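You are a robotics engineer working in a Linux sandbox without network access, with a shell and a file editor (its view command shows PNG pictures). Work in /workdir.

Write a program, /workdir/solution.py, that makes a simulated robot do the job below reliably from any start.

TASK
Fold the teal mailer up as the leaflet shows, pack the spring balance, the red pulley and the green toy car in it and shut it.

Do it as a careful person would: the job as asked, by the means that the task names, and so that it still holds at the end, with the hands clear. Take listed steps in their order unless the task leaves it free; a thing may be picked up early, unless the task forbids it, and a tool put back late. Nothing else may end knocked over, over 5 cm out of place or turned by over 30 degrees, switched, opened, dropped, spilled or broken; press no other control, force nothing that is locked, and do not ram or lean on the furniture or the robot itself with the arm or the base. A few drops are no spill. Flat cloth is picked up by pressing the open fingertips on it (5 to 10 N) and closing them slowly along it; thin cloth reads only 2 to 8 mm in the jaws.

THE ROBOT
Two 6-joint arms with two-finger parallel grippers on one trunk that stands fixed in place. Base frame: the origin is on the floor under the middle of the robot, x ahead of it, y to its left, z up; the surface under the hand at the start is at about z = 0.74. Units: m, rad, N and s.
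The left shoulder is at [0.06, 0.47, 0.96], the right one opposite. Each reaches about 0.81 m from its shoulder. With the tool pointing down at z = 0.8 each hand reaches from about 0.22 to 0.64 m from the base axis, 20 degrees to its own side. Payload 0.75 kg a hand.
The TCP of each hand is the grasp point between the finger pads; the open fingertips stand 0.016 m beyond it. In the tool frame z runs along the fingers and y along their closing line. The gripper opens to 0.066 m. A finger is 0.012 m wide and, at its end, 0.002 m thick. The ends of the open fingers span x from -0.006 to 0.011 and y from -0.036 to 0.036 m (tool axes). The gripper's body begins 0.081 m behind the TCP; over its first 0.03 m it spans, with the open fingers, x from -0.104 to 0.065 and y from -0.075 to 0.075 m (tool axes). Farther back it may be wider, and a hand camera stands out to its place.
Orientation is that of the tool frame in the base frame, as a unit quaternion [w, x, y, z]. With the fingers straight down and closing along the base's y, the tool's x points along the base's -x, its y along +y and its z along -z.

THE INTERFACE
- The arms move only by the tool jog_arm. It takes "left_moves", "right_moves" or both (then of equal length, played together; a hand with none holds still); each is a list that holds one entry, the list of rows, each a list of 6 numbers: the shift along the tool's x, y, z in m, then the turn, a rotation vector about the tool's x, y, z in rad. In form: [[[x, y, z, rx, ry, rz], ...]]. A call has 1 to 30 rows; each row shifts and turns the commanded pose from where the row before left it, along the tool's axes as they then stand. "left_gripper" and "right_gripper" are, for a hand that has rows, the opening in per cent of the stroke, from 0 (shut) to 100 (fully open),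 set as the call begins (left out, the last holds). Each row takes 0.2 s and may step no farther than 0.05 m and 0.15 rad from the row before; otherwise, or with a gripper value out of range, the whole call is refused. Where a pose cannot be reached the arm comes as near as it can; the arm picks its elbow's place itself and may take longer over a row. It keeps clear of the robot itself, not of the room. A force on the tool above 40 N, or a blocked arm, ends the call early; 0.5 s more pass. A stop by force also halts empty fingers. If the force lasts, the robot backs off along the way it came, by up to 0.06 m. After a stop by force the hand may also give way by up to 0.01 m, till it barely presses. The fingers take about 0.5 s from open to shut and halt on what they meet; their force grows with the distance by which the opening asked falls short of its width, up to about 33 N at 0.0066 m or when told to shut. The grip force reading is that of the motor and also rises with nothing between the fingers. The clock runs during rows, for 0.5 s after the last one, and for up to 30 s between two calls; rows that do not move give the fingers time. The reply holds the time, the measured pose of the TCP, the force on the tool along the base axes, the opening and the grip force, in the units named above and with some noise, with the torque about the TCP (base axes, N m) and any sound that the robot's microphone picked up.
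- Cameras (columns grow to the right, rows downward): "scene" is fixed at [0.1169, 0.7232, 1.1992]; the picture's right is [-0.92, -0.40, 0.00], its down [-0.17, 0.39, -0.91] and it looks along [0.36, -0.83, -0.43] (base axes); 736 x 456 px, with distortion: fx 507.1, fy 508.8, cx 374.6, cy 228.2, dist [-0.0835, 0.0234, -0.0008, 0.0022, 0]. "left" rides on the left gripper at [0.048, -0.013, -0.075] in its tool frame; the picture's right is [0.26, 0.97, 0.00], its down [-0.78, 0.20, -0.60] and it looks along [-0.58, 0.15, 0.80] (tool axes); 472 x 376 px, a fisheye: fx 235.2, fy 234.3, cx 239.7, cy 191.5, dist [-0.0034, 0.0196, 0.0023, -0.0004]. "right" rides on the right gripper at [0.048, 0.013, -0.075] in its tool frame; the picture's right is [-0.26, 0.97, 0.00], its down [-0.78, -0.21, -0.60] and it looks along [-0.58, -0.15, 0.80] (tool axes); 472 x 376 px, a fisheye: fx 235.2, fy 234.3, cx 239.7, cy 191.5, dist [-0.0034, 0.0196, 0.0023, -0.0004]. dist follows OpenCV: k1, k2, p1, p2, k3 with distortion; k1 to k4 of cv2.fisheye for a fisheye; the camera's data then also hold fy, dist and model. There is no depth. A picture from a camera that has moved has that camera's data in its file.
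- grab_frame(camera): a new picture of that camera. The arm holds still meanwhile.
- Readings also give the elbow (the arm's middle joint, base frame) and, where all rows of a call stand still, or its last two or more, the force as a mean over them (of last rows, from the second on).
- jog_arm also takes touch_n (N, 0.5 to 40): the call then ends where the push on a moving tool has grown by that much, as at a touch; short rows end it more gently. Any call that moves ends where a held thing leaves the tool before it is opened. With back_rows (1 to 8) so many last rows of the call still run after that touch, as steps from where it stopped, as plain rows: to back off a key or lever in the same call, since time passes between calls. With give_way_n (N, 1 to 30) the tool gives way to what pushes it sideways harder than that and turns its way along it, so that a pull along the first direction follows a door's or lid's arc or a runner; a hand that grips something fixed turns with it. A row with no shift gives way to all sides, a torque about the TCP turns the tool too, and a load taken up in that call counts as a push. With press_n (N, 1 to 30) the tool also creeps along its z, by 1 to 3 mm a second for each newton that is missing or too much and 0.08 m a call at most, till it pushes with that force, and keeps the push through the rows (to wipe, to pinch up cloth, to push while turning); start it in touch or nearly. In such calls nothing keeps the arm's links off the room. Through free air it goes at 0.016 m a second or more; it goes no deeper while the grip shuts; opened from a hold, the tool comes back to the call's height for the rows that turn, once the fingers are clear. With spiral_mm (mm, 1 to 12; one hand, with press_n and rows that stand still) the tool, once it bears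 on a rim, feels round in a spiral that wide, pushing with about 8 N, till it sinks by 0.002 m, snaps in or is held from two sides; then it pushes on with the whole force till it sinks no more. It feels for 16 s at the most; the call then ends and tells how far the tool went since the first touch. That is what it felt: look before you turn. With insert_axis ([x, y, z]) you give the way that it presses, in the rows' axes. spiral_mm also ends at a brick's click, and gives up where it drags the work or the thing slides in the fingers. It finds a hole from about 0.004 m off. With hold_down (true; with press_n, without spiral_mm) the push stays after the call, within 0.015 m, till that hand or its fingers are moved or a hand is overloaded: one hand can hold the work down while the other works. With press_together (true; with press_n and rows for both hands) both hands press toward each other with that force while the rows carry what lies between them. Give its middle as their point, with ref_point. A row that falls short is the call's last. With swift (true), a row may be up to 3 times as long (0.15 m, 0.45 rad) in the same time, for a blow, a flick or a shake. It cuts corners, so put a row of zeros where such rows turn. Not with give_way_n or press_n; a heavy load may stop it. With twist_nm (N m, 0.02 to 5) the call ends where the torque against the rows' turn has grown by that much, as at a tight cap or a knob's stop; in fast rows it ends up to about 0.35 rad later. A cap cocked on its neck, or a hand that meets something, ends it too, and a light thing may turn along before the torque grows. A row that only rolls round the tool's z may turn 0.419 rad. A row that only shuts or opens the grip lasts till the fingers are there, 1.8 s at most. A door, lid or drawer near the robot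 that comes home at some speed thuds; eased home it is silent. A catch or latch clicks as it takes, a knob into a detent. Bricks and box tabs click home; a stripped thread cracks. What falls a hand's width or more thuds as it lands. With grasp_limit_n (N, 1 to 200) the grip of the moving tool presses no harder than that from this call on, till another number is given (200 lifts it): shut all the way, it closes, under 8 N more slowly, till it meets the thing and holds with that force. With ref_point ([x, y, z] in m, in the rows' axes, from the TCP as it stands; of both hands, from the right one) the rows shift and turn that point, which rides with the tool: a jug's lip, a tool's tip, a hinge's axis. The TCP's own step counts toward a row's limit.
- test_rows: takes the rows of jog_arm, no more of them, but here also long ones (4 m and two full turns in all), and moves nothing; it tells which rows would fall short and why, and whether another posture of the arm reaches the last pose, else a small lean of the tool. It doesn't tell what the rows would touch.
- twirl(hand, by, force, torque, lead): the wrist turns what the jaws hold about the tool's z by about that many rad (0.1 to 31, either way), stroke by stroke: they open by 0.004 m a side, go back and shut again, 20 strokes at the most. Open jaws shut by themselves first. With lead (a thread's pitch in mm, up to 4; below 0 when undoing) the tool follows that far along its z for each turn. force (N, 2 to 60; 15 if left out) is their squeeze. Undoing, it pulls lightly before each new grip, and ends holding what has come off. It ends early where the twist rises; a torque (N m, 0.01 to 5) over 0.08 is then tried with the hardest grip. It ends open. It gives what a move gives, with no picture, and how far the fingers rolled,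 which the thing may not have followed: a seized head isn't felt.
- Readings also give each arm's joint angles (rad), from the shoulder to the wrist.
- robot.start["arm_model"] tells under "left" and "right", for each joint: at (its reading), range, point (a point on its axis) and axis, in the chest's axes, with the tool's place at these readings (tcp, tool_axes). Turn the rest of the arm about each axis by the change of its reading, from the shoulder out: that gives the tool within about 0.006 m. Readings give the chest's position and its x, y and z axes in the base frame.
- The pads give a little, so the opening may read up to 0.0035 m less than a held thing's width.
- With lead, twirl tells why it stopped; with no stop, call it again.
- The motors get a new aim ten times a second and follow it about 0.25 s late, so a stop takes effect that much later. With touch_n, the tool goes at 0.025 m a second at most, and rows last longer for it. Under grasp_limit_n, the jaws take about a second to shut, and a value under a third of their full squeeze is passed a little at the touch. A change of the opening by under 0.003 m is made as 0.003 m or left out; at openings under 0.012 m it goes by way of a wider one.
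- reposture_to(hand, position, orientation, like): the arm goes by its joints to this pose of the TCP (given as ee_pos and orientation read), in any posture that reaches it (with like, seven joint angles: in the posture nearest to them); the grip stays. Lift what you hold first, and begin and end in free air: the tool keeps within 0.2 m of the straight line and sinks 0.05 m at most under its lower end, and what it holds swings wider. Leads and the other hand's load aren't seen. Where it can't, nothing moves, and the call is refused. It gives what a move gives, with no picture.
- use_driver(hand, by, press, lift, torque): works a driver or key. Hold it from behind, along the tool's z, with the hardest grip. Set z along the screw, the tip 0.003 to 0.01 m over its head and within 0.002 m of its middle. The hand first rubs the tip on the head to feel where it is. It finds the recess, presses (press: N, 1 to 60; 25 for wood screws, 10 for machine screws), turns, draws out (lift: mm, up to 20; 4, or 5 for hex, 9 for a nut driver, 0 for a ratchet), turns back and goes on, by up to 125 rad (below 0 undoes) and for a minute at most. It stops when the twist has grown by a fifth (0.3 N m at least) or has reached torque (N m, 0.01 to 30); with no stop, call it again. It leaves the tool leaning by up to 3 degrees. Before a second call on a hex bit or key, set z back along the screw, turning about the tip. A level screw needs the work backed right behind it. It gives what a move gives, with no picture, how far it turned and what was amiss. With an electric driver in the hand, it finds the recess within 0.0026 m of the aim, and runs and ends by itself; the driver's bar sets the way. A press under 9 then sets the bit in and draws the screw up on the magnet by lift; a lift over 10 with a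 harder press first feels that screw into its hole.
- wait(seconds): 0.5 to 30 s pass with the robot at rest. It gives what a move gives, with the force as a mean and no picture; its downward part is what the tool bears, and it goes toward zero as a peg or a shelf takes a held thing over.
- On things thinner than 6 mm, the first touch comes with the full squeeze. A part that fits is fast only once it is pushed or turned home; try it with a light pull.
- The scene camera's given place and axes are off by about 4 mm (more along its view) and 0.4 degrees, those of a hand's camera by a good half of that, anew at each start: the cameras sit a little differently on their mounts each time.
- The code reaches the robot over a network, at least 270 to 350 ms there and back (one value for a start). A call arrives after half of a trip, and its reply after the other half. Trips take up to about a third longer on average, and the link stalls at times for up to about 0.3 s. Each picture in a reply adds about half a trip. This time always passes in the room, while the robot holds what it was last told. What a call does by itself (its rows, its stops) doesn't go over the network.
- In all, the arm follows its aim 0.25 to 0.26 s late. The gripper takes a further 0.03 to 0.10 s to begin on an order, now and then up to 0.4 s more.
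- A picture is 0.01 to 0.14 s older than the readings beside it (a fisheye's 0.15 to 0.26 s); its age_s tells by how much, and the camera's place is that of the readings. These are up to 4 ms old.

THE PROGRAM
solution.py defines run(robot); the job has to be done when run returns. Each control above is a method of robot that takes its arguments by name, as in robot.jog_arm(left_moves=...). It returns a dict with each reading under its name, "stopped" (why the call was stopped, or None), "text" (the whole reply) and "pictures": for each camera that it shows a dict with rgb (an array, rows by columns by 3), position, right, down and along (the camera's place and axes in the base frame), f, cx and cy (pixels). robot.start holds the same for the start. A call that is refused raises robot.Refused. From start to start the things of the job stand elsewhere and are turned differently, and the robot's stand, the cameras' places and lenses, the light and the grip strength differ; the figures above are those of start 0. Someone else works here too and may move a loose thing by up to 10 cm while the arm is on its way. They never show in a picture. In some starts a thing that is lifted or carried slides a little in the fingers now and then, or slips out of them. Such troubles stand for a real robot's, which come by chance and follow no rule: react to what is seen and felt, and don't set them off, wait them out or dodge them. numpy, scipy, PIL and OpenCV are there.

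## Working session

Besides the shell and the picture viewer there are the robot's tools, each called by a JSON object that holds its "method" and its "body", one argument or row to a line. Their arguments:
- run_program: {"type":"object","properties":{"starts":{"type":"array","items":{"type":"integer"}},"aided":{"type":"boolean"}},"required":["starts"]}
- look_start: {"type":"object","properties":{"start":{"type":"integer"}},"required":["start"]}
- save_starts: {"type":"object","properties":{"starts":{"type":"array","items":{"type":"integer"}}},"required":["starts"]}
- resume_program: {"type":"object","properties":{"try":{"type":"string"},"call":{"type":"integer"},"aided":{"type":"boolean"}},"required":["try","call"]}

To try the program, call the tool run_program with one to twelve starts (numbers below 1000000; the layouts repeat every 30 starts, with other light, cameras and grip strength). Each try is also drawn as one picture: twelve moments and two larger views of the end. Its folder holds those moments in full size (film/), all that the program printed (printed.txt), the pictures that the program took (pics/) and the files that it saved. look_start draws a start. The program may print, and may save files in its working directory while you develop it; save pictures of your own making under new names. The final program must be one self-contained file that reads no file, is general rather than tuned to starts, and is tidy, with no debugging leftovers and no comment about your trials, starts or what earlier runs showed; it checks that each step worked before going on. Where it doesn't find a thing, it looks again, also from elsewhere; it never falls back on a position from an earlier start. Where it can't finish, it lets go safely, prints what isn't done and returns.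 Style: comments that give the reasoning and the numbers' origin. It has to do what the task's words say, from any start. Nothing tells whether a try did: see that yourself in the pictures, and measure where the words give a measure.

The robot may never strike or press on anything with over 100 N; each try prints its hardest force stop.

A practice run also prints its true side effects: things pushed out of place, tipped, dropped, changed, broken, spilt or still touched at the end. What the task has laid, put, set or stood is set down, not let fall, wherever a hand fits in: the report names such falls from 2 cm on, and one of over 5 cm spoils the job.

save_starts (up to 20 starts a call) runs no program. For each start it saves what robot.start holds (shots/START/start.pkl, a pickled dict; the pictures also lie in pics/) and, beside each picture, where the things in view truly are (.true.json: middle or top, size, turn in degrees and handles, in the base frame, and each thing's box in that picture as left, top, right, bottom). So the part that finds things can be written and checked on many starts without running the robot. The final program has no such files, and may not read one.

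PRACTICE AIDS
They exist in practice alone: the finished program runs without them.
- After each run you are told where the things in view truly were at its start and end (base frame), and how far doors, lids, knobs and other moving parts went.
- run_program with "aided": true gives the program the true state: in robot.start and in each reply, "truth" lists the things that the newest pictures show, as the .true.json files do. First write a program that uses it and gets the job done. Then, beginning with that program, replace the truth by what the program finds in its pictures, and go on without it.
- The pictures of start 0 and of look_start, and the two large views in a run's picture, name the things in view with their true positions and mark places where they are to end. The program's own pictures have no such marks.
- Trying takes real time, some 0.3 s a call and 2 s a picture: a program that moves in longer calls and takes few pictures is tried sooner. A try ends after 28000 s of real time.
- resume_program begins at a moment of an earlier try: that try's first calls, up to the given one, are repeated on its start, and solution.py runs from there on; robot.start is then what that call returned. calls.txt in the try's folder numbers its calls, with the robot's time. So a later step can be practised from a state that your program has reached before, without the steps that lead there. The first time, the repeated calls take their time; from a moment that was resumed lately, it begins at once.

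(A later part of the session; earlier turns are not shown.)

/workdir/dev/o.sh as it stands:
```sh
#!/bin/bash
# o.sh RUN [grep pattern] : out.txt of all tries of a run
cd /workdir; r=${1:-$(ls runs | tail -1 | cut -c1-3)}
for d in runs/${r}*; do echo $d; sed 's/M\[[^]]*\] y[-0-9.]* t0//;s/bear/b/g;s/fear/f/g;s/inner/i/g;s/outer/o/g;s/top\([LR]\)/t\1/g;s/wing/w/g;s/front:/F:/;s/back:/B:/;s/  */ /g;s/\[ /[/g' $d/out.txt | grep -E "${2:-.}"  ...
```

{"method": "run_program", "body": {
  "starts": [2,18,0,7,14,21],
  "aided": true
}}

```text
start 2: the program ran to its end; ended at 408 s after 187 calls; force stops 0; side effects: none; picture: runs/058_start2/film.png
truly, at the start (base frame, m): teal mailer middle [0.366, 0.119, 0.741], turned -63.0 degrees; spring balance middle [0.463, -0.251, 0.77], turned -119.0 degrees; teal mailer inside top [0.37, 0.121, 0.743], turned -63.0 degrees; red pulley middle [0.525, -0.283, 0.77], turned -119.0 degrees; green toy car middle [0.403, -0.215, 0.774], turned -119.0 degrees; green car front right wheel middle [0.383, -0.231, 0.768], turned to 0.0 degrees (shut 0.0, open 360.0); goods board middle [0.464, -0.249, 0.754], turned -119.0 degrees; green car rear right wheel middle [0.405, -0.191, 0.768], turned to 0.0 degrees (shut 0.0, open 360.0); teal mailer front wall middle [0.293, 0.081, 0.741], turned to 0.0 degrees (shut 90.0, open 0.0); teal mailer left outer wall middle [0.312, 0.224, 0.741], turned to -0.0 degrees (shut 90.0, open 0.0); teal mailer left front ear middle [0.243, 0.178, 0.741], turned to -0.0 degrees (shut 90.0, open 0.0); teal mailer back wall middle [0.441, 0.158, 0.741], turned to -0.0 degrees (shut 90.0, open 0.0); teal mailer right front ear middle [0.344, -0.015, 0.741], turned to -0.0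 degrees (shut 90.0, open 0.0); teal mailer right outer wall middle [0.421, 0.015, 0.741], turned to -0.0 degrees (shut 90.0, open 0.0); teal mailer left wall top middle [0.297, 0.253, 0.741], turned to 0.0 degrees (shut 90.0, open 0.0); teal mailer left back ear middle [0.389, 0.254, 0.741], turned to 0.0 degrees (shut 90.0, open 0.0)
truly, at the end (base frame, m): teal mailer middle [0.346, 0.104, 0.742], turned -89.0 degrees; spring balance middle [0.463, -0.251, 0.77], turned -119.0 degrees; teal mailer inside top [0.35, 0.104, 0.743], turned -89.0 degrees; red pulley middle [0.525, -0.283, 0.77], turned -119.0 degrees; green toy car middle [0.403, -0.215, 0.774], turned -119.0 degrees; teal mailer right lid wing middle [0.42, 0.006, 0.852], turned to 0.8 degrees (shut 90.0, open 0.0); teal mailer left lid wing middle [0.417, 0.204, 0.852], turned to 0.4 degrees (shut 90.0, open 0.0); teal mailer tuck flap middle [0.431, 0.105, 0.929], turned to -0.0 degrees (shut 90.0, open 0.0); teal mailer lid middle [0.418, 0.105, 0.852], turned to 0.4 degrees (shut 90.0, open 0.0); teal mailer right back ear middle [0.407, -0.004, 0.769], turned to -1.1 degrees (shut 90.0, open 0.0); teal mailer left back ear middle [0.405, 0.213, 0.769], turned to -4.9 degrees (shut 90.0, open 0.0); teal mailer left front ear middle [0.285, 0.211, 0.769], turned to -7.4 degrees (shut 90.0, open 0.0); teal mailer right front ear middle [0.29, -0.006, 0.77], turned to -1.1 degrees (shut 90.0, open 0.0); teal mailer left wall top middle [0.344, 0.255, 0.742], turned to 0.0 degrees (shut 90.0, open 0.0); teal mailer left outer wall middle [0.345, 0.222, 0.742], turned to 0.1 degrees (shut 90.0, open 0.0); teal mailer right wall top middle [0.348, -0.047, 0.742], turned to -0.2 degrees (shut 90.0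, open 0.0)
truly, parts that move: green car front right wheel turns from 0 (shut) to 360 (open) degrees: 0 at the start, 0 to 0 on the way, 0 at the end; green car rear right wheel turns from 0 (shut) to 360 (open) degrees: 0 at the start, 0 to 0 on the way, 0 at the end; teal mailer front wall turns from 90 (shut) to 0 (open) degrees: 0 at the start, 0 to 141.1 on the way, 84.1 at the end; teal mailer left outer wall turns from 90 (shut) to 0 (open) degrees: -0 at the start, -0.1 to 1.2 on the way, 0.1 at the end; teal mailer left front ear turns from 90 (shut) to 0 (open) degrees: -0 at the start, -30.2 to 36.6 on the way, -7.4 at the end; teal mailer back wall turns from 90 (shut) to 0 (open) degrees: -0 at the start, -0.4 to 88.3 on the way, 80.6 at the end; teal mailer right front ear turns from 90 (shut) to 0 (open) degrees: -0 at the start, -9.6 to 2 on the way, -1.1 at the end; teal mailer right outer wall turns from 90 (shut) to 0 (open) degrees: -0 at the start, -4.5 to 2.5 on the way, -0.2 at the end
Error snapshot:910 < stages:945 < main:955 < run:919 _pickle.PicklingError: Can't pickle <function hold_flap at 0x7f75587ceb60>: import of module '<run_path>' failed

start 18: the program ran to its end; ended at 483 s after 222 calls; force stops 2, the hardest at 41 N; side effects: none; picture: runs/058_start18/film.png
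truly, at the start (base frame, m): teal mailer middle [0.361, 0.218, 0.741], turned -105.0 degrees; spring balance middle [0.391, -0.142, 0.77], turned -35.0 degrees; teal mailer inside top [0.365, 0.217, 0.743], turned -105.0 degrees; red pulley middle [0.429, -0.083, 0.77], turned -35.0 degrees; green toy car middle [0.349, -0.198, 0.774], turned -35.0 degrees; green car rear left wheel middle [0.336, -0.177, 0.768], turned to 0.0 degrees (shut 0.0, open 360.0); goods board middle [0.388, -0.14, 0.754], turned -35.0 degrees; green car front left wheel middle [0.374, -0.203, 0.768], turned to 0.0 degrees (shut 0.0, open 360.0); teal mailer front wall middle [0.281, 0.24, 0.741], turned to 0.0 degrees (shut 90.0, open 0.0); teal mailer back wall middle [0.442, 0.197, 0.741], turned to -0.0 degrees (shut 90.0, open 0.0); teal mailer left outer wall middle [0.392, 0.332, 0.741], turned to -0.0 degrees (shut 90.0, open 0.0); teal mailer right inner wall middle [0.313, 0.042, 0.741], turned to 0.0 degrees (shut 90.0, open 0.0); teal mailer left front ear middle [0.31, 0.345, 0.741], turned to -0.0 degrees (shut 90.0, open 0.0); teal mailer right outer wall middle [0.33, 0.105, 0.741], turned to -0.0 degrees (shut 90.0, open 0.0); teal mailer right front ear middle [0.253, 0.135, 0.741], turned to -0.0 degrees (shut 90.0, open 0.0); teal mailer left back ear middle [0.469, 0.302, 0.741], turned to 0.0 degrees (shut 90.0, open 0.0)
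truly, at the end (base frame, m): teal mailer middle [0.344, 0.203, 0.742], turned -92.0 degrees; spring balance middle [0.391, -0.142, 0.77], turned -35.0 degrees; teal mailer inside top [0.348, 0.203, 0.743], turned -92.0 degrees; red pulley middle [0.43, -0.084, 0.77], turned -35.0 degrees; green toy car middle [0.349, -0.198, 0.774], turned -35.0 degrees; teal mailer left lid wing middle [0.42, 0.299, 0.852], turned to 0.1 degrees (shut 90.0, open 0.0); teal mailer right lid wing middle [0.412, 0.102, 0.852], turned to 0.5 degrees (shut 90.0, open 0.0); teal mailer tuck flap middle [0.429, 0.2, 0.929], turned to -0.0 degrees (shut 90.0, open 0.0); teal mailer lid middle [0.416, 0.2, 0.852], turned to 0.1 degrees (shut 90.0, open 0.0); teal mailer left back ear middle [0.409, 0.309, 0.769], turned to -5.1 degrees (shut 90.0, open 0.0); teal mailer left front ear middle [0.289, 0.314, 0.769], turned to -5.3 degrees (shut 90.0, open 0.0); teal mailer right back ear middle [0.398, 0.092, 0.769], turned to -1.1 degrees (shut 90.0, open 0.0); teal mailer right front ear middle [0.281, 0.097, 0.769], turned to -1.4 degrees (shut 90.0, open 0.0); teal mailer left wall top middle [0.351, 0.354, 0.742], turned to -0.1 degrees (shut 90.0, open 0.0); teal mailer left outer wall middle [0.349, 0.321, 0.742], turned to 0.3 degrees (shut 90.0, open 0.0); teal mailer left inner wall middle [0.352, 0.386, 0.742], turned to 0.0 degrees (shut 90.0, open 0.0)
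truly, parts that move: green car rear left wheel turns from 0 (shut) to 360 (open) degrees: 0 at the start, 0 to 0 on the way, 0 at the end; green car front left wheel turns from 0 (shut) to 360 (open) degrees: 0 at the start, 0 to 0 on the way, 0 at the end; teal mailer front wall turns from 90 (shut) to 0 (open) degrees: 0 at the start, 0 to 139.3 on the way, 82.8 at the end; teal mailer back wall turns from 90 (shut) to 0 (open) degrees: -0 at the start, -0 to 88.7 on the way, 80.8 at the end; teal mailer left outer wall turns from 90 (shut) to 0 (open) degrees: -0 at the start, -0 to 1.1 on the way, 0.3 at the end; teal mailer right inner wall turns from 90 (shut) to 0 (open) degrees: 0 at the start, 0 to 2.2 on the way, 0.3 at the end; teal mailer left front ear turns from 90 (shut) to 0 (open) degrees: -0 at the start, -29.9 to 40.7 on the way, -5.3 at the end; teal mailer right outer wall turns from 90 (shut) to 0 (open) degrees: -0 at the start, -4.5 to 2.5 on the way, -0.1 at the end
Error snapshot:910 < stages:945 < main:955 < run:919 _pickle.PicklingError: Can't pickle <function hold_flap at 0x7f9c75c7ab60>: import of module '<run_path>' failed

start 0: the program ran to its end; ended at 426 s after 190 calls; force stops 0; side effects: none; picture: runs/058_start0/film.png
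truly, at the start (base frame, m): teal mailer middle [0.385, 0.084, 0.741], turned -67.0 degrees; spring balance middle [0.468, -0.258, 0.77], turned -58.0 degrees; teal mailer inside top [0.389, 0.085, 0.743], turned -67.0 degrees; red pulley middle [0.526, -0.219, 0.77], turned -58.0 degrees; green toy car middle [0.407, -0.293, 0.774], turned -58.0 degrees; teal mailer front wall middle [0.308, 0.052, 0.741], turned to 0.0 degrees (shut 90.0, open 0.0); teal mailer left front ear middle [0.267, 0.152, 0.741], turned to -0.0 degrees (shut 90.0, open 0.0); goods board middle [0.467, -0.256, 0.754], turned -58.0 degrees; teal mailer left outer wall middle [0.34, 0.193, 0.741], turned to -0.0 degrees (shut 90.0, open 0.0); teal mailer left wall top middle [0.327, 0.223, 0.741], turned to 0.0 degrees (shut 90.0, open 0.0); teal mailer right front ear middle [0.351, -0.048, 0.741], turned to -0.0 degrees (shut 90.0, open 0.0); teal mailer left inner wall middle [0.315, 0.253, 0.741], turned to 0.0 degrees (shut 90.0, open 0.0); teal mailer back wall middle [0.462, 0.116, 0.741], turned to -0.0 degrees (shut 90.0, open 0.0); teal mailer right outer wall middle [0.43, -0.025, 0.741], turned to -0.0 degrees (shut 90.0, open 0.0); teal mailer left back ear middle [0.419, 0.215, 0.741], turned to 0.0 degrees (shut 90.0, open 0.0); teal mailer right inner wall middle [0.455, -0.086, 0.741], turned to 0.0 degrees (shut 90.0, open 0.0)
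truly, at the end (base frame, m): teal mailer middle [0.355, 0.082, 0.742], turned -90.0 degrees; spring balance middle [0.468, -0.258, 0.77], turned -58.0 degrees; teal mailer inside top [0.359, 0.082, 0.743], turned -90.0 degrees; red pulley middle [0.526, -0.219, 0.77], turned -58.0 degrees; green toy car middle [0.407, -0.293, 0.774], turned -58.0 degrees; teal mailer right lid wing middle [0.426, -0.016, 0.853], turned to 0.3 degrees (shut 90.0, open 0.0); teal mailer left lid wing middle [0.425, 0.182, 0.852], turned to 0.0 degrees (shut 90.0, open 0.0); teal mailer tuck flap middle [0.437, 0.083, 0.929], turned to -0.0 degrees (shut 90.0, open 0.0); teal mailer lid middle [0.425, 0.083, 0.852], turned to 0.0 degrees (shut 90.0, open 0.0); teal mailer right back ear middle [0.414, -0.026, 0.77], turned to -1.1 degrees (shut 90.0, open 0.0); teal mailer right front ear middle [0.298, -0.026, 0.77], turned to -1.4 degrees (shut 90.0, open 0.0); teal mailer left back ear middle [0.414, 0.191, 0.769], turned to -5.0 degrees (shut 90.0, open 0.0); teal mailer left front ear middle [0.295, 0.191, 0.769], turned to -6.4 degrees (shut 90.0, open 0.0); teal mailer right wall top middle [0.356, -0.068, 0.742], turned to -0.3 degrees (shut 90.0, open 0.0); teal mailer right outer wall middle [0.355, -0.036, 0.742], turned to -0.2 degrees (shut 90.0, open 0.0); teal mailer right inner wall middle [0.356, -0.101, 0.742], turned to 0.5 degrees (shut 90.0, open 0.0)
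truly, parts that move: teal mailer front wall turns from 90 (shut) to 0 (open) degrees: 0 at the start, 0 to 141.4 on the way, 84.3 at the end; teal mailer left front ear turns from 90 (shut) to 0 (open) degrees: -0 at the start, -30.5 to 37.9 on the way, -6.4 at the end; teal mailer left outer wall turns from 90 (shut) to 0 (open) degrees: -0 at the start, -0 to 1.9 on the way, 0.3 at the end; teal mailer left wall top turns from 90 (shut) to 0 (open) degrees: 0 at the start, -0.2 to 0.2 on the way, 0.1 at the end; teal mailer right front ear turns from 90 (shut) to 0 (open) degrees: -0 at the start, -10.4 to 2.1 on the way, -1.4 at the end; teal mailer left inner wall turns from 90 (shut) to 0 (open) degrees: 0 at the start, 0 to 0.2 on the way, 0 at the end; teal mailer back wall turns from 90 (shut) to 0 (open) degrees: -0 at the start, -0 to 89.4 on the way, 81.9 at the end; teal mailer right outer wall turns from 90 (shut) to 0 (open) degrees: -0 at the start, -7.2 to 2.6 on the way, -0.2 at the end
Error snapshot:910 < stages:945 < main:955 < run:919 _pickle.PicklingError: Can't pickle <function hold_flap at 0x7fcdef3beb60>: import of module '<run_path>' failed

start 7: the program ran to its end; ended at 99 s after 54 calls; force stops 1, the hardest at 54 N; side effects: none; picture: runs/058_start7/film.png
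truly, at the start (base frame, m): teal mailer middle [0.337, 0.187, 0.741], turned -73.0 degrees; spring balance middle [0.419, -0.317, 0.77], turned 125.0 degrees; teal mailer inside top [0.341, 0.188, 0.743], turned -73.0 degrees; red pulley middle [0.363, -0.359, 0.77], turned 125.0 degrees; green toy car middle [0.478, -0.279, 0.774], turned 125.0 degrees; teal mailer right outer wall middle [0.372, 0.074, 0.741], turned to -0.0 degrees (shut 90.0, open 0.0); teal mailer right front ear middle [0.291, 0.059, 0.741], turned to -0.0 degrees (shut 90.0, open 0.0); teal mailer right wall top middle [0.382, 0.043, 0.741], turned to 0.0 degrees (shut 90.0, open 0.0); teal mailer right inner wall middle [0.391, 0.012, 0.741], turned to 0.0 degrees (shut 90.0, open 0.0); teal mailer front wall middle [0.258, 0.162, 0.741], turned to 0.0 degrees (shut 90.0, open 0.0); teal mailer right back ear middle [0.448, 0.107, 0.741], turned to 0.0 degrees (shut 90.0, open 0.0); teal mailer back wall middle [0.417, 0.212, 0.741], turned to -0.0 degrees (shut 90.0, open 0.0); teal mailer right lid wing middle [0.525, 0.142, 0.741], turned to 0.0 degrees (shut 90.0, open 0.0); teal mailer left front ear middle [0.227, 0.267, 0.741], turned to -0.0 degrees (shut 90.0, open 0.0); teal mailer left outer wall middle [0.303, 0.3, 0.741], turned to -0.0 degrees (shut 90.0, open 0.0); goods board middle [0.421, -0.319, 0.754], turned 125.0 degrees
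truly, at the end (base frame, m): teal mailer middle [0.338, 0.188, 0.742], turned -72.0 degrees; spring balance middle [0.419, -0.317, 0.77], turned 125.0 degrees; teal mailer inside top [0.342, 0.189, 0.743], turned -72.0 degrees; red pulley middle [0.363, -0.359, 0.77], turned 125.0 degrees; green toy car middle [0.478, -0.279, 0.774], turned 125.0 degrees; teal mailer right inner wall middle [0.394, 0.013, 0.741], turned to 0.0 degrees (shut 90.0, open 0.0); teal mailer right wall top middle [0.384, 0.044, 0.742], turned to -0.0 degrees (shut 90.0, open 0.0); teal mailer right outer wall middle [0.374, 0.075, 0.742], turned to 0.0 degrees (shut 90.0, open 0.0); teal mailer right front ear middle [0.293, 0.059, 0.742], turned to 0.0 degrees (shut 90.0, open 0.0); teal mailer right back ear middle [0.45, 0.109, 0.742], turned to 0.0 degrees (shut 90.0, open 0.0); teal mailer right lid wing middle [0.526, 0.144, 0.742], turned to 0.0 degrees (shut 90.0, open 0.0); teal mailer front wall middle [0.259, 0.163, 0.742], turned to 0.0 degrees (shut 90.0, open 0.0); teal mailer back wall middle [0.418, 0.213, 0.742], turned to -0.0 degrees (shut 90.0, open 0.0); teal mailer left wall top middle [0.293, 0.332, 0.742], turned to -0.2 degrees (shut 90.0, open 0.0); teal mailer left outer wall middle [0.303, 0.3, 0.742], turned to 0.0 degrees (shut 90.0, open 0.0); teal mailer left inner wall middle [0.283, 0.362, 0.742], turned to 0.1 degrees (shut 90.0, open 0.0)
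truly, parts that move: teal mailer right outer wall turns from 90 (shut) to 0 (open) degrees: -0 at the start, -0 to -0 on the way, 0 at the end; teal mailer right front ear turns from 90 (shut) to 0 (open) degrees: -0 at the start, -0 to -0 on the way, 0 at the end; teal mailer right wall top turns from 90 (shut) to 0 (open) degrees: 0 at the start, 0 to 0 on the way, -0 at the end; teal mailer right inner wall turns from 90 (shut) to 0 (open) degrees: 0 at the start, 0 to 0.1 on the way, 0 at the end; teal mailer front wall turns from 90 (shut) to 0 (open) degrees: 0 at the start, 0 to 0 on the way, 0 at the end; teal mailer right back ear turns from 90 (shut) to 0 (open) degrees: 0 at the start, 0 to 0 on the way, 0 at the end; teal mailer back wall turns from 90 (shut) to 0 (open) degrees: -0 at the start, -0 to -0 on the way, -0 at the end; teal mailer right lid wing turns from 90 (shut) to 0 (open) degrees: 0 at the start, 0 to 0 on the way, 0 at the end
Error route:710 < travel:517 < to_look:774 < flat_views:777 < prepare:791 <run_path>.Setback: out of reach

start 14: the program ran to its end; ended at 434 s after 226 calls; force stops 5, the hardest at 48 N; side effects: none; picture: runs/058_start14/film.png
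truly, at the start (base frame, m): teal mailer middle [0.307, 0.131, 0.741], turned -95.0 degrees; spring balance middle [0.464, -0.216, 0.77], turned -24.0 degrees; teal mailer inside top [0.311, 0.131, 0.743], turned -95.0 degrees; red pulley middle [0.49, -0.151, 0.77], turned -24.0 degrees; green toy car middle [0.433, -0.279, 0.774], turned -24.0 degrees; green car rear left wheel middle [0.416, -0.26, 0.768], turned to 0.0 degrees (shut 0.0, open 360.0); green car front left wheel middle [0.458, -0.279, 0.768], turned to 0.0 degrees (shut 0.0, open 360.0); teal mailer back wall middle [0.391, 0.123, 0.741], turned to -0.0 degrees (shut 90.0, open 0.0); teal mailer front wall middle [0.224, 0.138, 0.741], turned to 0.0 degrees (shut 90.0, open 0.0); goods board middle [0.461, -0.215, 0.754], turned -24.0 degrees; teal mailer right outer wall middle [0.297, 0.013, 0.741], turned to -0.0 degrees (shut 90.0, open 0.0); teal mailer right back ear middle [0.379, 0.015, 0.741], turned to 0.0 degrees (shut 90.0, open 0.0); teal mailer left outer wall middle [0.318, 0.248, 0.741], turned to -0.0 degrees (shut 90.0, open 0.0); teal mailer left back ear middle [0.399, 0.232, 0.741], turned to 0.0 degrees (shut 90.0, open 0.0); teal mailer lid middle [0.472, 0.116, 0.741], turned to -0.0 degrees (shut 90.0, open 0.0); teal mailer right front ear middle [0.216, 0.03, 0.741], turned to -0.0 degrees (shut 90.0, open 0.0)
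truly, at the end (base frame, m): teal mailer middle [0.33, 0.142, 0.742], turned -91.0 degrees; spring balance middle [0.464, -0.216, 0.77], turned -24.0 degrees; teal mailer inside top [0.334, 0.142, 0.743], turned -91.0 degrees; red pulley middle [0.49, -0.151, 0.77], turned -24.0 degrees; green toy car middle [0.433, -0.279, 0.774], turned -24.0 degrees; teal mailer left lid wing middle [0.402, 0.239, 0.852], turned to 0.1 degrees (shut 90.0, open 0.0); teal mailer right lid wing middle [0.398, 0.042, 0.852], turned to 0.3 degrees (shut 90.0, open 0.0); teal mailer tuck flap middle [0.412, 0.14, 0.929], turned to -0.0 degrees (shut 90.0, open 0.0); teal mailer lid middle [0.4, 0.14, 0.852], turned to 0.0 degrees (shut 90.0, open 0.0); teal mailer left back ear middle [0.392, 0.249, 0.769], turned to -5.4 degrees (shut 90.0, open 0.0); teal mailer right back ear middle [0.386, 0.032, 0.769], turned to -1.1 degrees (shut 90.0, open 0.0); teal mailer left wall top middle [0.333, 0.293, 0.742], turned to 0.1 degrees (shut 90.0, open 0.0); teal mailer left outer wall middle [0.332, 0.26, 0.742], turned to 0.0 degrees (shut 90.0, open 0.0); teal mailer left inner wall middle [0.334, 0.325, 0.742], turned to 0.1 degrees (shut 90.0, open 0.0); teal mailer right wall top middle [0.327, -0.009, 0.742], turned to -0.2 degrees (shut 90.0, open 0.0); teal mailer right outer wall middle [0.327, 0.024, 0.742], turned to 0.0 degrees (shut 90.0, open 0.0)
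truly, parts that move: green car rear left wheel turns from 0 (shut) to 360 (open) degrees: 0 at the start, 0 to 0 on the way, 0 at the end; green car front left wheel turns from 0 (shut) to 360 (open) degrees: 0 at the start, 0 to 0 on the way, 0 at the end; teal mailer back wall turns from 90 (shut) to 0 (open) degrees: -0 at the start, -0 to 89.3 on the way, 81.5 at the end; teal mailer front wall turns from 90 (shut) to 0 (open) degrees: 0 at the start, 0 to 0 on the way, 0 at the end; teal mailer right outer wall turns from 90 (shut) to 0 (open) degrees: -0 at the start, -6.1 to 2.7 on the way, 0 at the end; teal mailer right back ear turns from 90 (shut) to 0 (open) degrees: 0 at the start, -8.9 to 0.6 on the way, -1.1 at the end; teal mailer left outer wall turns from 90 (shut) to 0 (open) degrees: -0 at the start, -0 to 1.6 on the way, 0 at the end; teal mailer left back ear turns from 90 (shut) to 0 (open) degrees: 0 at the start, -29.3 to 40.3 on the way, -5.4 at the end
Error work:822 < act:829 < work:818 < walls:830 < stages:943 <run_path>.Stuck: lift fearL

start 21: the program ran to its end; ended at 370 s after 169 calls; force stops 0; side effects: none; picture: runs/058_start21/film.png
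truly, at the start (base frame, m): teal mailer middle [0.308, 0.051, 0.741], turned -113.0 degrees; spring balance middle [0.368, -0.28, 0.77], turned -10.0 degrees; teal mailer inside top [0.312, 0.049, 0.743], turned -113.0 degrees; red pulley middle [0.378, -0.211, 0.77], turned -10.0 degrees; green toy car middle [0.352, -0.348, 0.774], turned -10.0 degrees; green car front left wheel middle [0.377, -0.342, 0.768], turned to 0.0 degrees (shut 0.0, open 360.0); green car rear left wheel middle [0.332, -0.334, 0.768], turned to 0.0 degrees (shut 0.0, open 360.0); goods board middle [0.365, -0.279, 0.754], turned -10.0 degrees; teal mailer front wall middle [0.231, 0.083, 0.741], turned to 0.0 degrees (shut 90.0, open 0.0); teal mailer right outer wall middle [0.262, -0.058, 0.741], turned to -0.0 degrees (shut 90.0, open 0.0); teal mailer right front ear middle [0.19, -0.017, 0.741], turned to -0.0 degrees (shut 90.0, open 0.0); teal mailer back wall middle [0.385, 0.018, 0.741], turned to -0.0 degrees (shut 90.0, open 0.0); teal mailer right wall top middle [0.249, -0.088, 0.741], turned to 0.0 degrees (shut 90.0, open 0.0); teal mailer right back ear middle [0.341, -0.081, 0.741], turned to 0.0 degrees (shut 90.0, open 0.0); teal mailer left outer wall middle [0.354, 0.16, 0.741], turned to -0.0 degrees (shut 90.0, open 0.0); teal mailer right inner wall middle [0.237, -0.118, 0.741], turned to 0.0 degrees (shut 90.0, open 0.0)
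truly, at the end (base frame, m): teal mailer middle [0.349, 0.095, 0.742], turned -93.0 degrees; spring balance middle [0.368, -0.28, 0.77], turned -10.0 degrees; teal mailer inside top [0.353, 0.094, 0.743], turned -93.0 degrees; red pulley middle [0.378, -0.211, 0.77], turned -10.0 degrees; green toy car middle [0.352, -0.348, 0.774], turned -10.0 degrees; teal mailer right lid wing middle [0.415, -0.007, 0.852], turned to 0.3 degrees (shut 90.0, open 0.0); teal mailer left lid wing middle [0.424, 0.19, 0.852], turned to 0.2 degrees (shut 90.0, open 0.0); teal mailer tuck flap middle [0.431, 0.091, 0.929], turned to -0.0 degrees (shut 90.0, open 0.0); teal mailer lid middle [0.419, 0.091, 0.852], turned to 0.1 degrees (shut 90.0, open 0.0); teal mailer right back ear middle [0.402, -0.017, 0.769], turned to -1.1 degrees (shut 90.0, open 0.0); teal mailer left back ear middle [0.414, 0.2, 0.769], turned to -5.1 degrees (shut 90.0, open 0.0); teal mailer left front ear middle [0.294, 0.206, 0.769], turned to -5.4 degrees (shut 90.0, open 0.0); teal mailer right front ear middle [0.286, -0.011, 0.77], turned to -1.4 degrees (shut 90.0, open 0.0); teal mailer left wall top middle [0.356, 0.245, 0.742], turned to 0.2 degrees (shut 90.0, open 0.0); teal mailer left outer wall middle [0.354, 0.212, 0.742], turned to 0.3 degrees (shut 90.0, open 0.0); teal mailer left inner wall middle [0.357, 0.278, 0.742], turned to 0.1 degrees (shut 90.0, open 0.0)
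truly, parts that move: green car front left wheel turns from 0 (shut) to 360 (open) degrees: 0 at the start, 0 to 0 on the way, 0 at the end; green car rear left wheel turns from 0 (shut) to 360 (open) degrees: 0 at the start, 0 to 0 on the way, 0 at the end; teal mailer front wall turns from 90 (shut) to 0 (open) degrees: 0 at the start, 0 to 140.2 on the way, 83.5 at the end; teal mailer right outer wall turns from 90 (shut) to 0 (open) degrees: -0 at the start, -7.2 to 3 on the way, -0.2 at the end; teal mailer right front ear turns from 90 (shut) to 0 (open) degrees: -0 at the start, -7.9 to 2.8 on the way, -1.4 at the end; teal mailer back wall turns from 90 (shut) to 0 (open) degrees: -0 at the start, -0 to 140.4 on the way, 81.4 at the end; teal mailer right wall top turns from 90 (shut) to 0 (open) degrees: 0 at the start, -0.4 to 1.9 on the way, -0.2 at the end; teal mailer right back ear turns from 90 (shut) to 0 (open) degrees: 0 at the start, -8.8 to 0.9 on the way, -1.1 at the end
Error snapshot:910 < stages:945 < main:955 < run:919 _pickle.PicklingError: Can't pickle <function hold_flap at 0x7f04171cab60>: import of module '<run_path>' failed
```

```bash
cd /workdir; W=190 dev/o.sh 058 'OBS|setback|off [0-9]|work|!|tight|Error|D \[| press | drag|haul' | cut -c1-170
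```

```text
runs/058_start0
18 work [345. 85.3] misfit [0.7 0.3 0.7 0.4 0.5 0.3 0.5 0.3 0.4]
41 off 40 22.6
48 press l at[2.3 177.4 7.8] e[2.3 -2.6 4.8] F[-5 8 30] g0.0 r at[5.9 -182. 10.2] e[5.9 -2. 7.2] F[1 -1 15] g0.0 
49 drag l at[24.7 174.2 7.7] e[-6.9 -5.7 4.7] F[-11 7 25] g0.0 r at[-95.7 -162.2 9.8] e[11.2 -9.9 6.8] F[6 -2 3] g0.0 
50 haul l at[27.4 173.8 7.6] e[-4.2 -6.2 4.6] F[-11 0 28] g0.0 r at[-96.6 -160.8 9.8] e[10.3 -8.5 6.8] F[0 -9 19] g0.0 
51 haul l at[30.3 174.8 7.8] e[-1.3 -5.1 4.8] F[-10 0 24] g0.0 r at[-96.8 -158.9 9.8] e[10.1 -6.6 6.8] F[1 -10 20] g0.0 
52 haul l at[35.4 176.9 7.6] e[3.8 -3.1 4.6] F[-8 -3 24] g0.0 r at[-100.3 -153.4 9.8] e[6.6 -1. 6.8] F[5 -9 18] g0.0 
53 haul l at[36.3 178.7 7.7] e[4.7 -1.3 4.7] F[-4 -3 18] g0.0 r at[-102.1 -150.8 9.7] e[4.8 1.6 6.7] F[6 -8 19] g0.0 
63 off 20 7.1
70 press l at[2.8 179.6 7.6] e[2.8 -0.4 4.6] F[-4 4 24] g0.0 r at[3. -179.2 10. ] e[3. 0.8 7. ] F[-4 -4 20] g0.0 
71 drag l at[4.8 177.5 8. ] e[2.8 -2.2 5. ] F[-9 4 22] g0.0 r at[-30.8 -181.6 10. ] e[11.7 -4.1 7. ] F[7 0 6] g0.0 
72 haul l at[4.9 177.4 7.9] e[2.9 -2.3 4.9] F[-3 4 27] g0.0 r at[-31.1 -181.6 9.8] e[11.4 -4.1 6.8] F[5 -4 16] g0.0 
73 haul l at[4.7 177.6 8. ] e[2.8 -2.1 5. ] F[-1 0 23] g0.0 r at[-32.5 -181.6 9.9] e[10. -4. 6.9] F[7 -5 16] g0.0 
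74 haul l at[4.7 177.7 7.8] e[2.7 -2. 4.8] F[1 1 25] g0.0 r at[-34.3 -180.9 9.6] e[8.2 -3.4 6.6] F[8 -8 16] g0.0 
75 haul l at[4.6 177.8 7.9] e[2.6 -1.8 4.9] F[1 1 25] g0.0 r at[-37. -180.2 9.8] e[5.6 -2.7 6.8] F[9 -9 17] g0.0 
85 off 9 2.5
92 press l at[1.9 179. 7.3] e[1.9 -1. 4.3] F[-4 4 23] g0.0 r at[2.1 -179.3 9.5] e[2.1 0.7 6.5] F[-5 -8 27] g0.0 
93 drag l at[1.5 178.6 7.9] e[2.8 -2.3 4.9] F[1 0 8] g0.0 r at[-6.1 -180.1 10.1] e[10.7 -1.4 7.1] F[7 2 4] g0.0 
94 haul l at[1.7 178.6 7.6] e[3. -2.3 4.6] F[-4 3 24] g0.0 r at[-6.3 -180.2 9.8] e[10.5 -1.4 6.8] F[5 -2 15] g0.0 
95 haul l at[1.7 178.7 7.6] e[3. -2.2 4.6] F[-1 -1 20] g0.0 r at[-6.5 -180.2 9.8] e[10.4 -1.4 6.8] F[10 -2 17] g0.0 
96 haul l at[1.8 178.7 7.6] e[3. -2.2 4.6] F[1 0 22] g0.0 r at[-7.7 -180.4 9.8] e[9.1 -1.7 6.8] F[10 -3 19] g0.0 
97 haul l at[1.6 178.8 7.4] e[2.9 -2.1 4.4] F[3 -2 23] g0.0 r at[-8.8 -179.9 9.8] e[8. -1.1 6.8] F[10 -5 19] g0.0 
107 off 6 1.5
107 D [0. 0. -1.3 1.5 4.1 0. ]
115 OBS held 847/851 moved 1 1 0.1
129 OBS lift bL 853/857 moved 1 -0 -0.2 bL:15/-99
149 OBS back 765/772 moved -0 -0 -0.0 B:82/82 bL:-6/-99
162 OBS lift fL 776/781 moved -1 -0 0.6 fL:16/-99
190 OBS front 1301/1314 moved 5 -1 -1.7 F:85/-99 fL:-7/-6
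Error snapshot:910 < stages:945 < main:955 < run:919 _pickle.PicklingError: Can't pickle <function hold_flap at 0x7fcdef3beb60>: import of module '<run_path>' failed
runs/058_start14
18 work [345. 149.3] misfit [0.5 0.4 0.3 0.4 0.8 0.4 0.8 0.5 0.3]
41 off 36 5.8
48 press l at[1.7 180.5 9.4] e[1.7 0.5 6.4] F[-7 7 35] g0.0 r at[1.3 -177.3 8.1] e[1.3 2.7 5.1] F[-2 -3 18] g0.0 
49 drag l at[10.6 197.4 9.2] e[1.3 -5.5 6.2] F[-7 -3 22] g0.0 r at[43.1 -151.8 7.7] e[-2.6 3.4 4.7] F[-7 -11 18] g0.0 
50 haul l at[10.9 197.9 9.2] e[1.6 -5.1 6.2] F[-3 -5 29] g0.0 r at[44.6 -151.3 7.6] e[-1.1 3.9 4.6] F[-5 -1 17] g0.0 
51 haul l at[11. 197.8 9.2] e[1.7 -5.2 6.2] F[-2 -7 27] g0.0 r at[44.6 -151.3 7.6] e[-1.1 3.9 4.6] F[-4 -1 18] g0.0 
52 haul l at[10.9 197.9 9.1] e[1.6 -5.1 6.1] F[-4 -8 31] g0.0 r at[44.6 -151.3 7.6] e[-1.1 3.9 4.6] F[-5 3 18] g0.0 
53 haul l at[10.8 197.6 9.3] e[1.5 -5.3 6.3] F[0 -12 27] g0.0 r at[44.4 -151.6 7.6] e[-1.3 3.6 4.6] F[-4 7 13] g0.0 
63 off 6 2.0
63 D [0. 0. -8.9 9.2 -1.7 0. ]
69 OBS held 864/883 moved -1 -1 0.1
83 OBS lift bL 871/873 moved 0 -2 -0.3 bL:10/-99
102 OBS back 777/786 moved -1 1 0.5 B:82/82 bL:-6/-99
108 ! stopped in row 4 (left hand): the force on the tool passed its limit at 46 N (the readings are from after the stop); the commanded pose is now the measured one
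108 setback lift fL stopped in row 4 (left hand): the force on the tool passed its limit at 46 N (the readings are from after the stop); the commanded pose is now the mea
121 OBS lift fL 1208/1219 moved -0 -1 -0.1 fL:0/-99
129 OBS held 771/775 moved -0 0 0.1
136 ! stopped in row 1 (left hand): the force on the tool passed its limit at 44 N (the readings are from after the stop); the commanded pose is now the measured one
136 setback lift fL stopped in row 1 (left hand): the force on the tool passed its limit at 44 N (the readings are from after the stop); the commanded pose is now the mea
149 OBS lift fL 1232/1244 moved 0 -1 -0.1 fL:-0/-99
156 OBS held 782/788 moved 0 -0 0.1
161 ! stopped in row 4 (left hand): the force on the tool passed its limit at 42 N (the readings are from after the stop); the commanded pose is now the measured one
161 setback lift fL stopped in row 4 (left hand): the force on the tool passed its limit at 42 N (the readings are from after the stop); the commanded pose is now the mea
174 OBS lift fL 1240/1250 moved -1 -1 -0.1 fL:-0/-99
180 OBS held 788/794 moved 0 1 0.2
186 ! stopped in row 4 (left hand): the force on the tool passed its limit at 48 N (the readings are from after the stop); the commanded pose is now the measured one
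186 setback lift fL stopped in row 4 (left hand): the force on the tool passed its limit at 48 N (the readings are from after the stop); the commanded pose is now the mea
199 OBS lift fL 1224/1237 moved -0 -1 -0.1 fL:0/-99
207 OBS held 774/779 moved -0 -1 -0.0
213 ! stopped in row 4 (left hand): the force on the tool passed its limit at 45 N (the readings are from after the stop); the commanded pose is now the measured one
213 setback lift fL stopped in row 4 (left hand): the force on the tool passed its limit at 45 N (the readings are from after the stop); the commanded pose is now the mea
226 OBS lift fL 1236/1246 moved -0 -0 -0.1 fL:-0/-99
Error work:822 < act:829 < work:818 < walls:830 < stages:943 <run_path>.Stuck: lift fL
runs/058_start18
18 work [345. 210.] misfit [0.6 0.3 0.7 0.3 0.2 0.3 0.3 0.4 0.6]
41 off 21 14.9
48 press l at[1.6 180.3 8.5] e[1.6 0.3 5.5] F[-4 1 25] g0.0 r at[1.3 -175.2 8.9] e[1.3 4.8 5.9] F[2 6 9] g0.0 
49 drag l at[-53.9 165.6 8.7] e[8.5 4.5 5.7] F[5 4 6] g0.0 r at[22.6 -180.2 8.9] e[-7.5 6.6 5.9] F[-6 -8 11] g0.0 
50 haul l at[-56.4 164.5 8.4] e[6. 3.4 5.4] F[5 4 20] g0.0 r at[25.3 -180.7 8.7] e[-4.8 6. 5.7] F[-4 5 12] g0.0 
51 haul l at[-59.1 161.3 8.5] e[3.3 0.2 5.5] F[4 4 18] g0.0 r at[31. -183. 9.] e[0.8 3.8 6. ] F[-5 6 13] g0.0 
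52 haul l at[-59.3 161.1 8.4] e[3.1 -0. 5.4] F[3 6 29] g0.0 r at[32.2 -183.7 8.7] e[2. 3. 5.7] F[-5 5 12] g0.0 
53 haul l at[-59.4 161. 8.4] e[3. -0.1 5.4] F[7 4 29] g0.0 r at[32.3 -184.1 8.8] e[2.2 2.7 5.8] F[-3 6 13] g0.0 
63 off 8 3.6
70 press l at[1.4 179.7 8.3] e[1.4 -0.3 5.3] F[-10 2 28] g0.0 r at[2.4 -176.9 9.1] e[2.4 3.1 6.1] F[3 6 10] g0.0 
71 drag l at[-8.3 179.6 8.5] e[10.5 1.8 5.5] F[7 1 9] g0.0 r at[2.2 -176.8 9.1] e[-1.8 4.7 6.1] F[-2 -2 10] g0.0 
72 haul l at[-11.5 179.5 8.5] e[7.3 1.7 5.5] F[6 1 18] g0.0 r at[2.6 -177. 9.1] e[-1.3 4.5 6.1] F[-2 4 13] g0.0 
73 haul l at[-11.5 179.4 8.4] e[7.4 1.6 5.4] F[9 3 22] g0.0 r at[2.6 -178.2 9.1] e[-1.3 3.3 6.1] F[-1 8 10] g0.0 
74 haul l at[-11.7 179.3 8.4] e[7.1 1.5 5.4] F[10 3 24] g0.0 r at[2.6 -178.5 9.1] e[-1.4 3. 6.1] F[-1 9 11] g0.0 
75 haul l at[-12.5 178.7 8.1] e[6.3 0.9 5.1] F[10 5 26] g0.0 r at[4.1 -178.8 8.8] e[0.1 2.7 5.8] F[-7 -3 12] g0.0 
85 off 3 1.5
85 D [0. 0. 3.8 4.6 0.9 0. ]
93 OBS held 902/903 moved -1 -1 0.1
107 OBS lift bL 894/896 moved 1 -2 -0.5 bL:11/-99
127 OBS back 793/809 moved -2 -0 0.4 B:81/81 bL:-7/-99
133 ! stopped in row 4 (left hand): the force on the tool passed its limit at 41 N (the readings are from after the stop); the commanded pose is now the measured one
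133 setback lift fL stopped in row 4 (left hand): the force on the tool passed its limit at 41 N (the readings are from after the stop); the commanded pose is now the mea
146 OBS lift fL 1258/1271 moved 0 -0 -0.0 fL:0/-99
154 OBS held 794/809 moved -1 -0 0.0
160 ! stopped in row 4 (left hand): the force on the tool passed its limit at 40 N (the readings are from after the stop); the commanded pose is now the measured one
160 setback lift fL stopped in row 4 (left hand): the force on the tool passed its limit at 40 N (the readings are from after the stop); the commanded pose is now the mea
173 OBS lift fL 1251/1265 moved 0 -1 0.0 fL:0/-99
181 OBS held 791/809 moved -0 -0 0.0
195 OBS lift fL 768/782 moved -0 -3 0.3 fL:13/-99
222 OBS front 1207/1222 moved 3 0 -1.0 F:84/-99 fL:-6/-5
Error snapshot:910 < stages:945 < main:955 < run:919 _pickle.PicklingError: Can't pickle <function hold_flap at 0x7f9c75c7ab60>: import of module '<run_path>' failed
runs/058_start2
18 work [345. 108.2] misfit [0.4 0.2 0.6 0.2 0.5 0.5 0.7 0.6 0.5]
41 off 27 27.7
46 press l at[1.2 177.9 7.8] e[1.2 -2.1 4.8] F[-3 9 30] g0.0 r at[4.9 -180.5 7.4] e[4.9 -0.5 4.4] F[4 2 11] g0.0 
47 drag l at[48.2 155.4 7.9] e[-8.3 -2.5 4.9] F[-11 9 27] g0.0 r at[-103.2 -167.9 7.9] e[7.6 -7. 4.9] F[6 0 4] g0.0 
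48 haul l at[51.2 154.9 7.7] e[-5.3 -3. 4.7] F[-11 5 22] g0.0 r at[-104.5 -166.5 7.9] e[6.3 -5.6 4.9] F[3 -5 15] g0.0 
49 haul l at[57.3 155. 7.8] e[0.8 -2.9 4.8] F[-9 2 20] g0.0 r at[-108.7 -162. 7.9] e[2.1 -1.1 4.9] F[3 -5 13] g0.0 
50 haul l at[59.4 155. 7.9] e[2.9 -2.9 4.9] F[-8 -3 18] g0.0 r at[-109.2 -160.4 7.8] e[1.5 0.5 4.8] F[2 -6 15] g0.0 
51 haul l at[59.7 155.1 7.9] e[3.2 -2.8 4.9] F[-4 -2 21] g0.0 r at[-109.2 -160.1 7.8] e[1.6 0.8 4.8] F[1 -6 17] g0.0 
61 off 21 7.7
68 press l at[2.3 178.4 7.8] e[2.3 -1.6 4.8] F[-1 1 22] g0.0 r at[3.8 -180.4 7.5] e[3.8 -0.4 4.5] F[-2 -2 15] g0.0 
69 drag l at[3.4 177.1 8. ] e[0.5 -1.8 5. ] F[-7 5 22] g0.0 r at[-35.4 -182. 7.9] e[10.3 -4.2 4.9] F[7 1 4] g0.0 
70 haul l at[3.9 177. 8.1] e[1. -1.9 5.1] F[-8 5 22] g0.0 r at[-38.3 -181.5 7.8] e[7.4 -3.7 4.8] F[3 -7 16] g0.0 
71 haul l at[3.9 177. 8.1] e[1.1 -1.9 5.1] F[-7 4 24] g0.0 r at[-38.9 -181.3 8.1] e[6.7 -3.5 5.1] F[5 -5 14] g0.0 
72 haul l at[4.1 177.6 8. ] e[1.2 -1.4 5. ] F[-4 0 19] g0.0 r at[-40.4 -180.6 7.9] e[5.3 -2.8 4.9] F[6 -8 16] g0.0 
73 haul l at[4.4 177.7 7.9] e[1.5 -1.2 4.9] F[-7 3 22] g0.0 r at[-42.5 -179.3 7.7] e[3.1 -1.5 4.7] F[8 -9 16] g0.0 
83 off 10 3.1
88 press l at[3.1 180.1 7.8] e[3.1 0.1 4.8] F[-3 3 27] g0.0 r at[2.6 -178.3 7.7] e[2.6 1.7 4.7] F[2 1 10] g0.0 
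89 drag l at[3.6 179. 7.9] e[4. -0.4 4.9] F[-8 5 22] g0.0 r at[-13.6 -180.7 8. ] e[6.5 -0.6 5. ] F[5 2 2] g0.0 
90 haul l at[3.6 178.9 7.9] e[4.1 -0.5 4.9] F[1 4 23] g0.0 r at[-14.2 -180.7 7.9] e[6. -0.6 4.9] F[6 -1 13] g0.0 
91 haul l at[3.5 179. 7.9] e[3.9 -0.4 4.9] F[5 1 21] g0.0 r at[-14.4 -180.3 7.9] e[5.7 -0.3 4.9] F[7 -3 15] g0.0 
92 haul l at[3.4 179. 7.8] e[3.8 -0.4 4.8] F[5 0 19] g0.0 r at[-15.7 -180.4 7.7] e[4.4 -0.3 4.7] F[7 -2 15] g0.0 
93 haul l at[3.1 179.2 7.8] e[3.6 -0.2 4.8] F[8 0 18] g0.0 r at[-16.8 -180.2 7.8] e[3.4 -0.1 4.8] F[9 -6 18] g0.0 
103 off 3 1.2
103 D [0. 0. 1.4 2.6 3.6 0. ]
110 OBS held 933/946 moved -1 -0 0.0
124 OBS lift bL 952/960 moved 0 -1 -0.0 bL:12/-99
145 OBS back 878/888 moved -3 0 0.9 B:81/81 bL:-6/-99
159 OBS lift fL 881/889 moved -1 -0 0.3 fL:15/-99
187 OBS front 1323/1340 moved 5 0 -1.5 F:84/-99 fL:-8/-7
Error snapshot:910 < stages:945 < main:955 < run:919 _pickle.PicklingError: Can't pickle <function hold_flap at 0x7f75587ceb60>: import of module '<run_path>' failed
runs/058_start21
18 work [345. 90.5] misfit [0.7 0.3 0.5 0.4 0.3 1. 0.6 0.2 0.5]
41 off 58 23.5
48 press l at[2.2 179.2 9.9] e[2.2 -0.8 6.9] F[-4 3 24] g0.0 r at[35.3 -57.9 7.2] e[0.3 2.1 4.2] F[0 -4 18] g0.0 
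49 drag l at[-47.8 222.4 9.8] e[9.1 1.4 6.8] F[6 0 8] g0.0 r at[68.4 16.6 7.3] e[-2.5 1.8 4.3] F[-2 -11 12] g0.0 
50 haul l at[-49.6 222.5 9.8] e[7.3 1.6 6.8] F[5 2 20] g0.0 r at[68.9 17.4 7.3] e[-2. 2.6 4.3] F[-4 -8 11] g0.0 
51 haul l at[-50. 222.5 9.8] e[6.8 1.5 6.8] F[9 -1 18] g0.0 r at[69. 17.5 7.1] e[-1.9 2.7 4.1] F[-4 -2 15] g0.0 
52 haul l at[-50.2 222.4 9.7] e[6.7 1.5 6.7] F[11 1 19] g0.0 r at[69. 17.6 7.1] e[-1.9 2.8 4.1] F[-3 2 14] g0.0 
53 haul l at[-50.3 222.4 10. ] e[6.6 1.4 7. ] F[13 2 21] g0.0 r at[69.1 17.4 7.1] e[-1.9 2.6 4.1] F[-4 3 13] g0.0 
63 off 4 6.9
70 press l at[2.7 179.8 9.3] e[2.7 -0.2 6.3] F[-6 5 28] g0.0 r at[0.5 -179.7 7.4] e[0.5 0.3 4.4] F[-3 -6 19] g0.0 
71 drag l at[-7.7 184.3 9.5] e[10. 4.1 6.5] F[6 2 8] g0.0 r at[18.7 -173.4 7.3] e[-6.5 3.8 4.3] F[-7 -4 15] g0.0 
72 haul l at[-9.1 183.7 9.8] e[8.7 3.5 6.8] F[4 4 18] g0.0 r at[24.3 -174. 7.4] e[-1. 3.2 4.4] F[-7 -4 15] g0.0 
73 haul l at[-10.4 182.8 9.7] e[7.3 2.7 6.7] F[7 6 18] g0.0 r at[25.9 -174.8 7.5] e[0.6 2.4 4.5] F[-6 -1 12] g0.0 
74 haul l at[-11.1 182.2 9.6] e[6.6 2. 6.6] F[7 7 21] g0.0 r at[27.5 -175.2 7.4] e[2.3 2.1 4.4] F[-4 3 15] g0.0 
75 haul l at[-13.1 181.5 9.5] e[4.6 1.3 6.5] F[8 7 19] g0.0 r at[27.9 -175.4 7.4] e[2.6 1.8 4.4] F[-2 2 16] g0.0 
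85 off 2 1.3
85 D [0. 0. -11.7 2.8 -6.3 0. ]
93 OBS held 912/914 moved -1 -1 0.0
107 OBS lift bL 937/940 moved 1 -2 -0.4 bL:18/-99
128 OBS back 758/768 moved -0 -0 -0.1 B:82/82 bL:-6/-99
141 OBS lift fL 781/792 moved -1 -0 0.2 fL:21/-99
169 OBS front 1174/1186 moved 5 0 -1.7 F:85/-99 fL:-6/-5
Error snapshot:910 < stages:945 < main:955 < run:919 _pickle.PicklingError: Can't pickle <function hold_flap at 0x7f04171cab60>: import of module '<run_path>' failed
runs/058_start7
18 work [345. 70.] misfit [0.5 0.6 0.8 0.4 0.4 0.4 0.5 0.6 0.6]
41 off 117 16.3
48 ! stopped in row 3 (left hand): the force on the tool passed its limit at 54 N (the readings are from after the stop); the commanded pose is now the measured one
48 setback stopped in row 3 (left hand): the force on the tool passed its limit at 54 N (the readings are from after the stop); the commanded pose is now the measured one
Error route:710 < travel:517 < to_look:774 < flat_views:777 < prepare:791 <run_path>.SetB: out of reach
```

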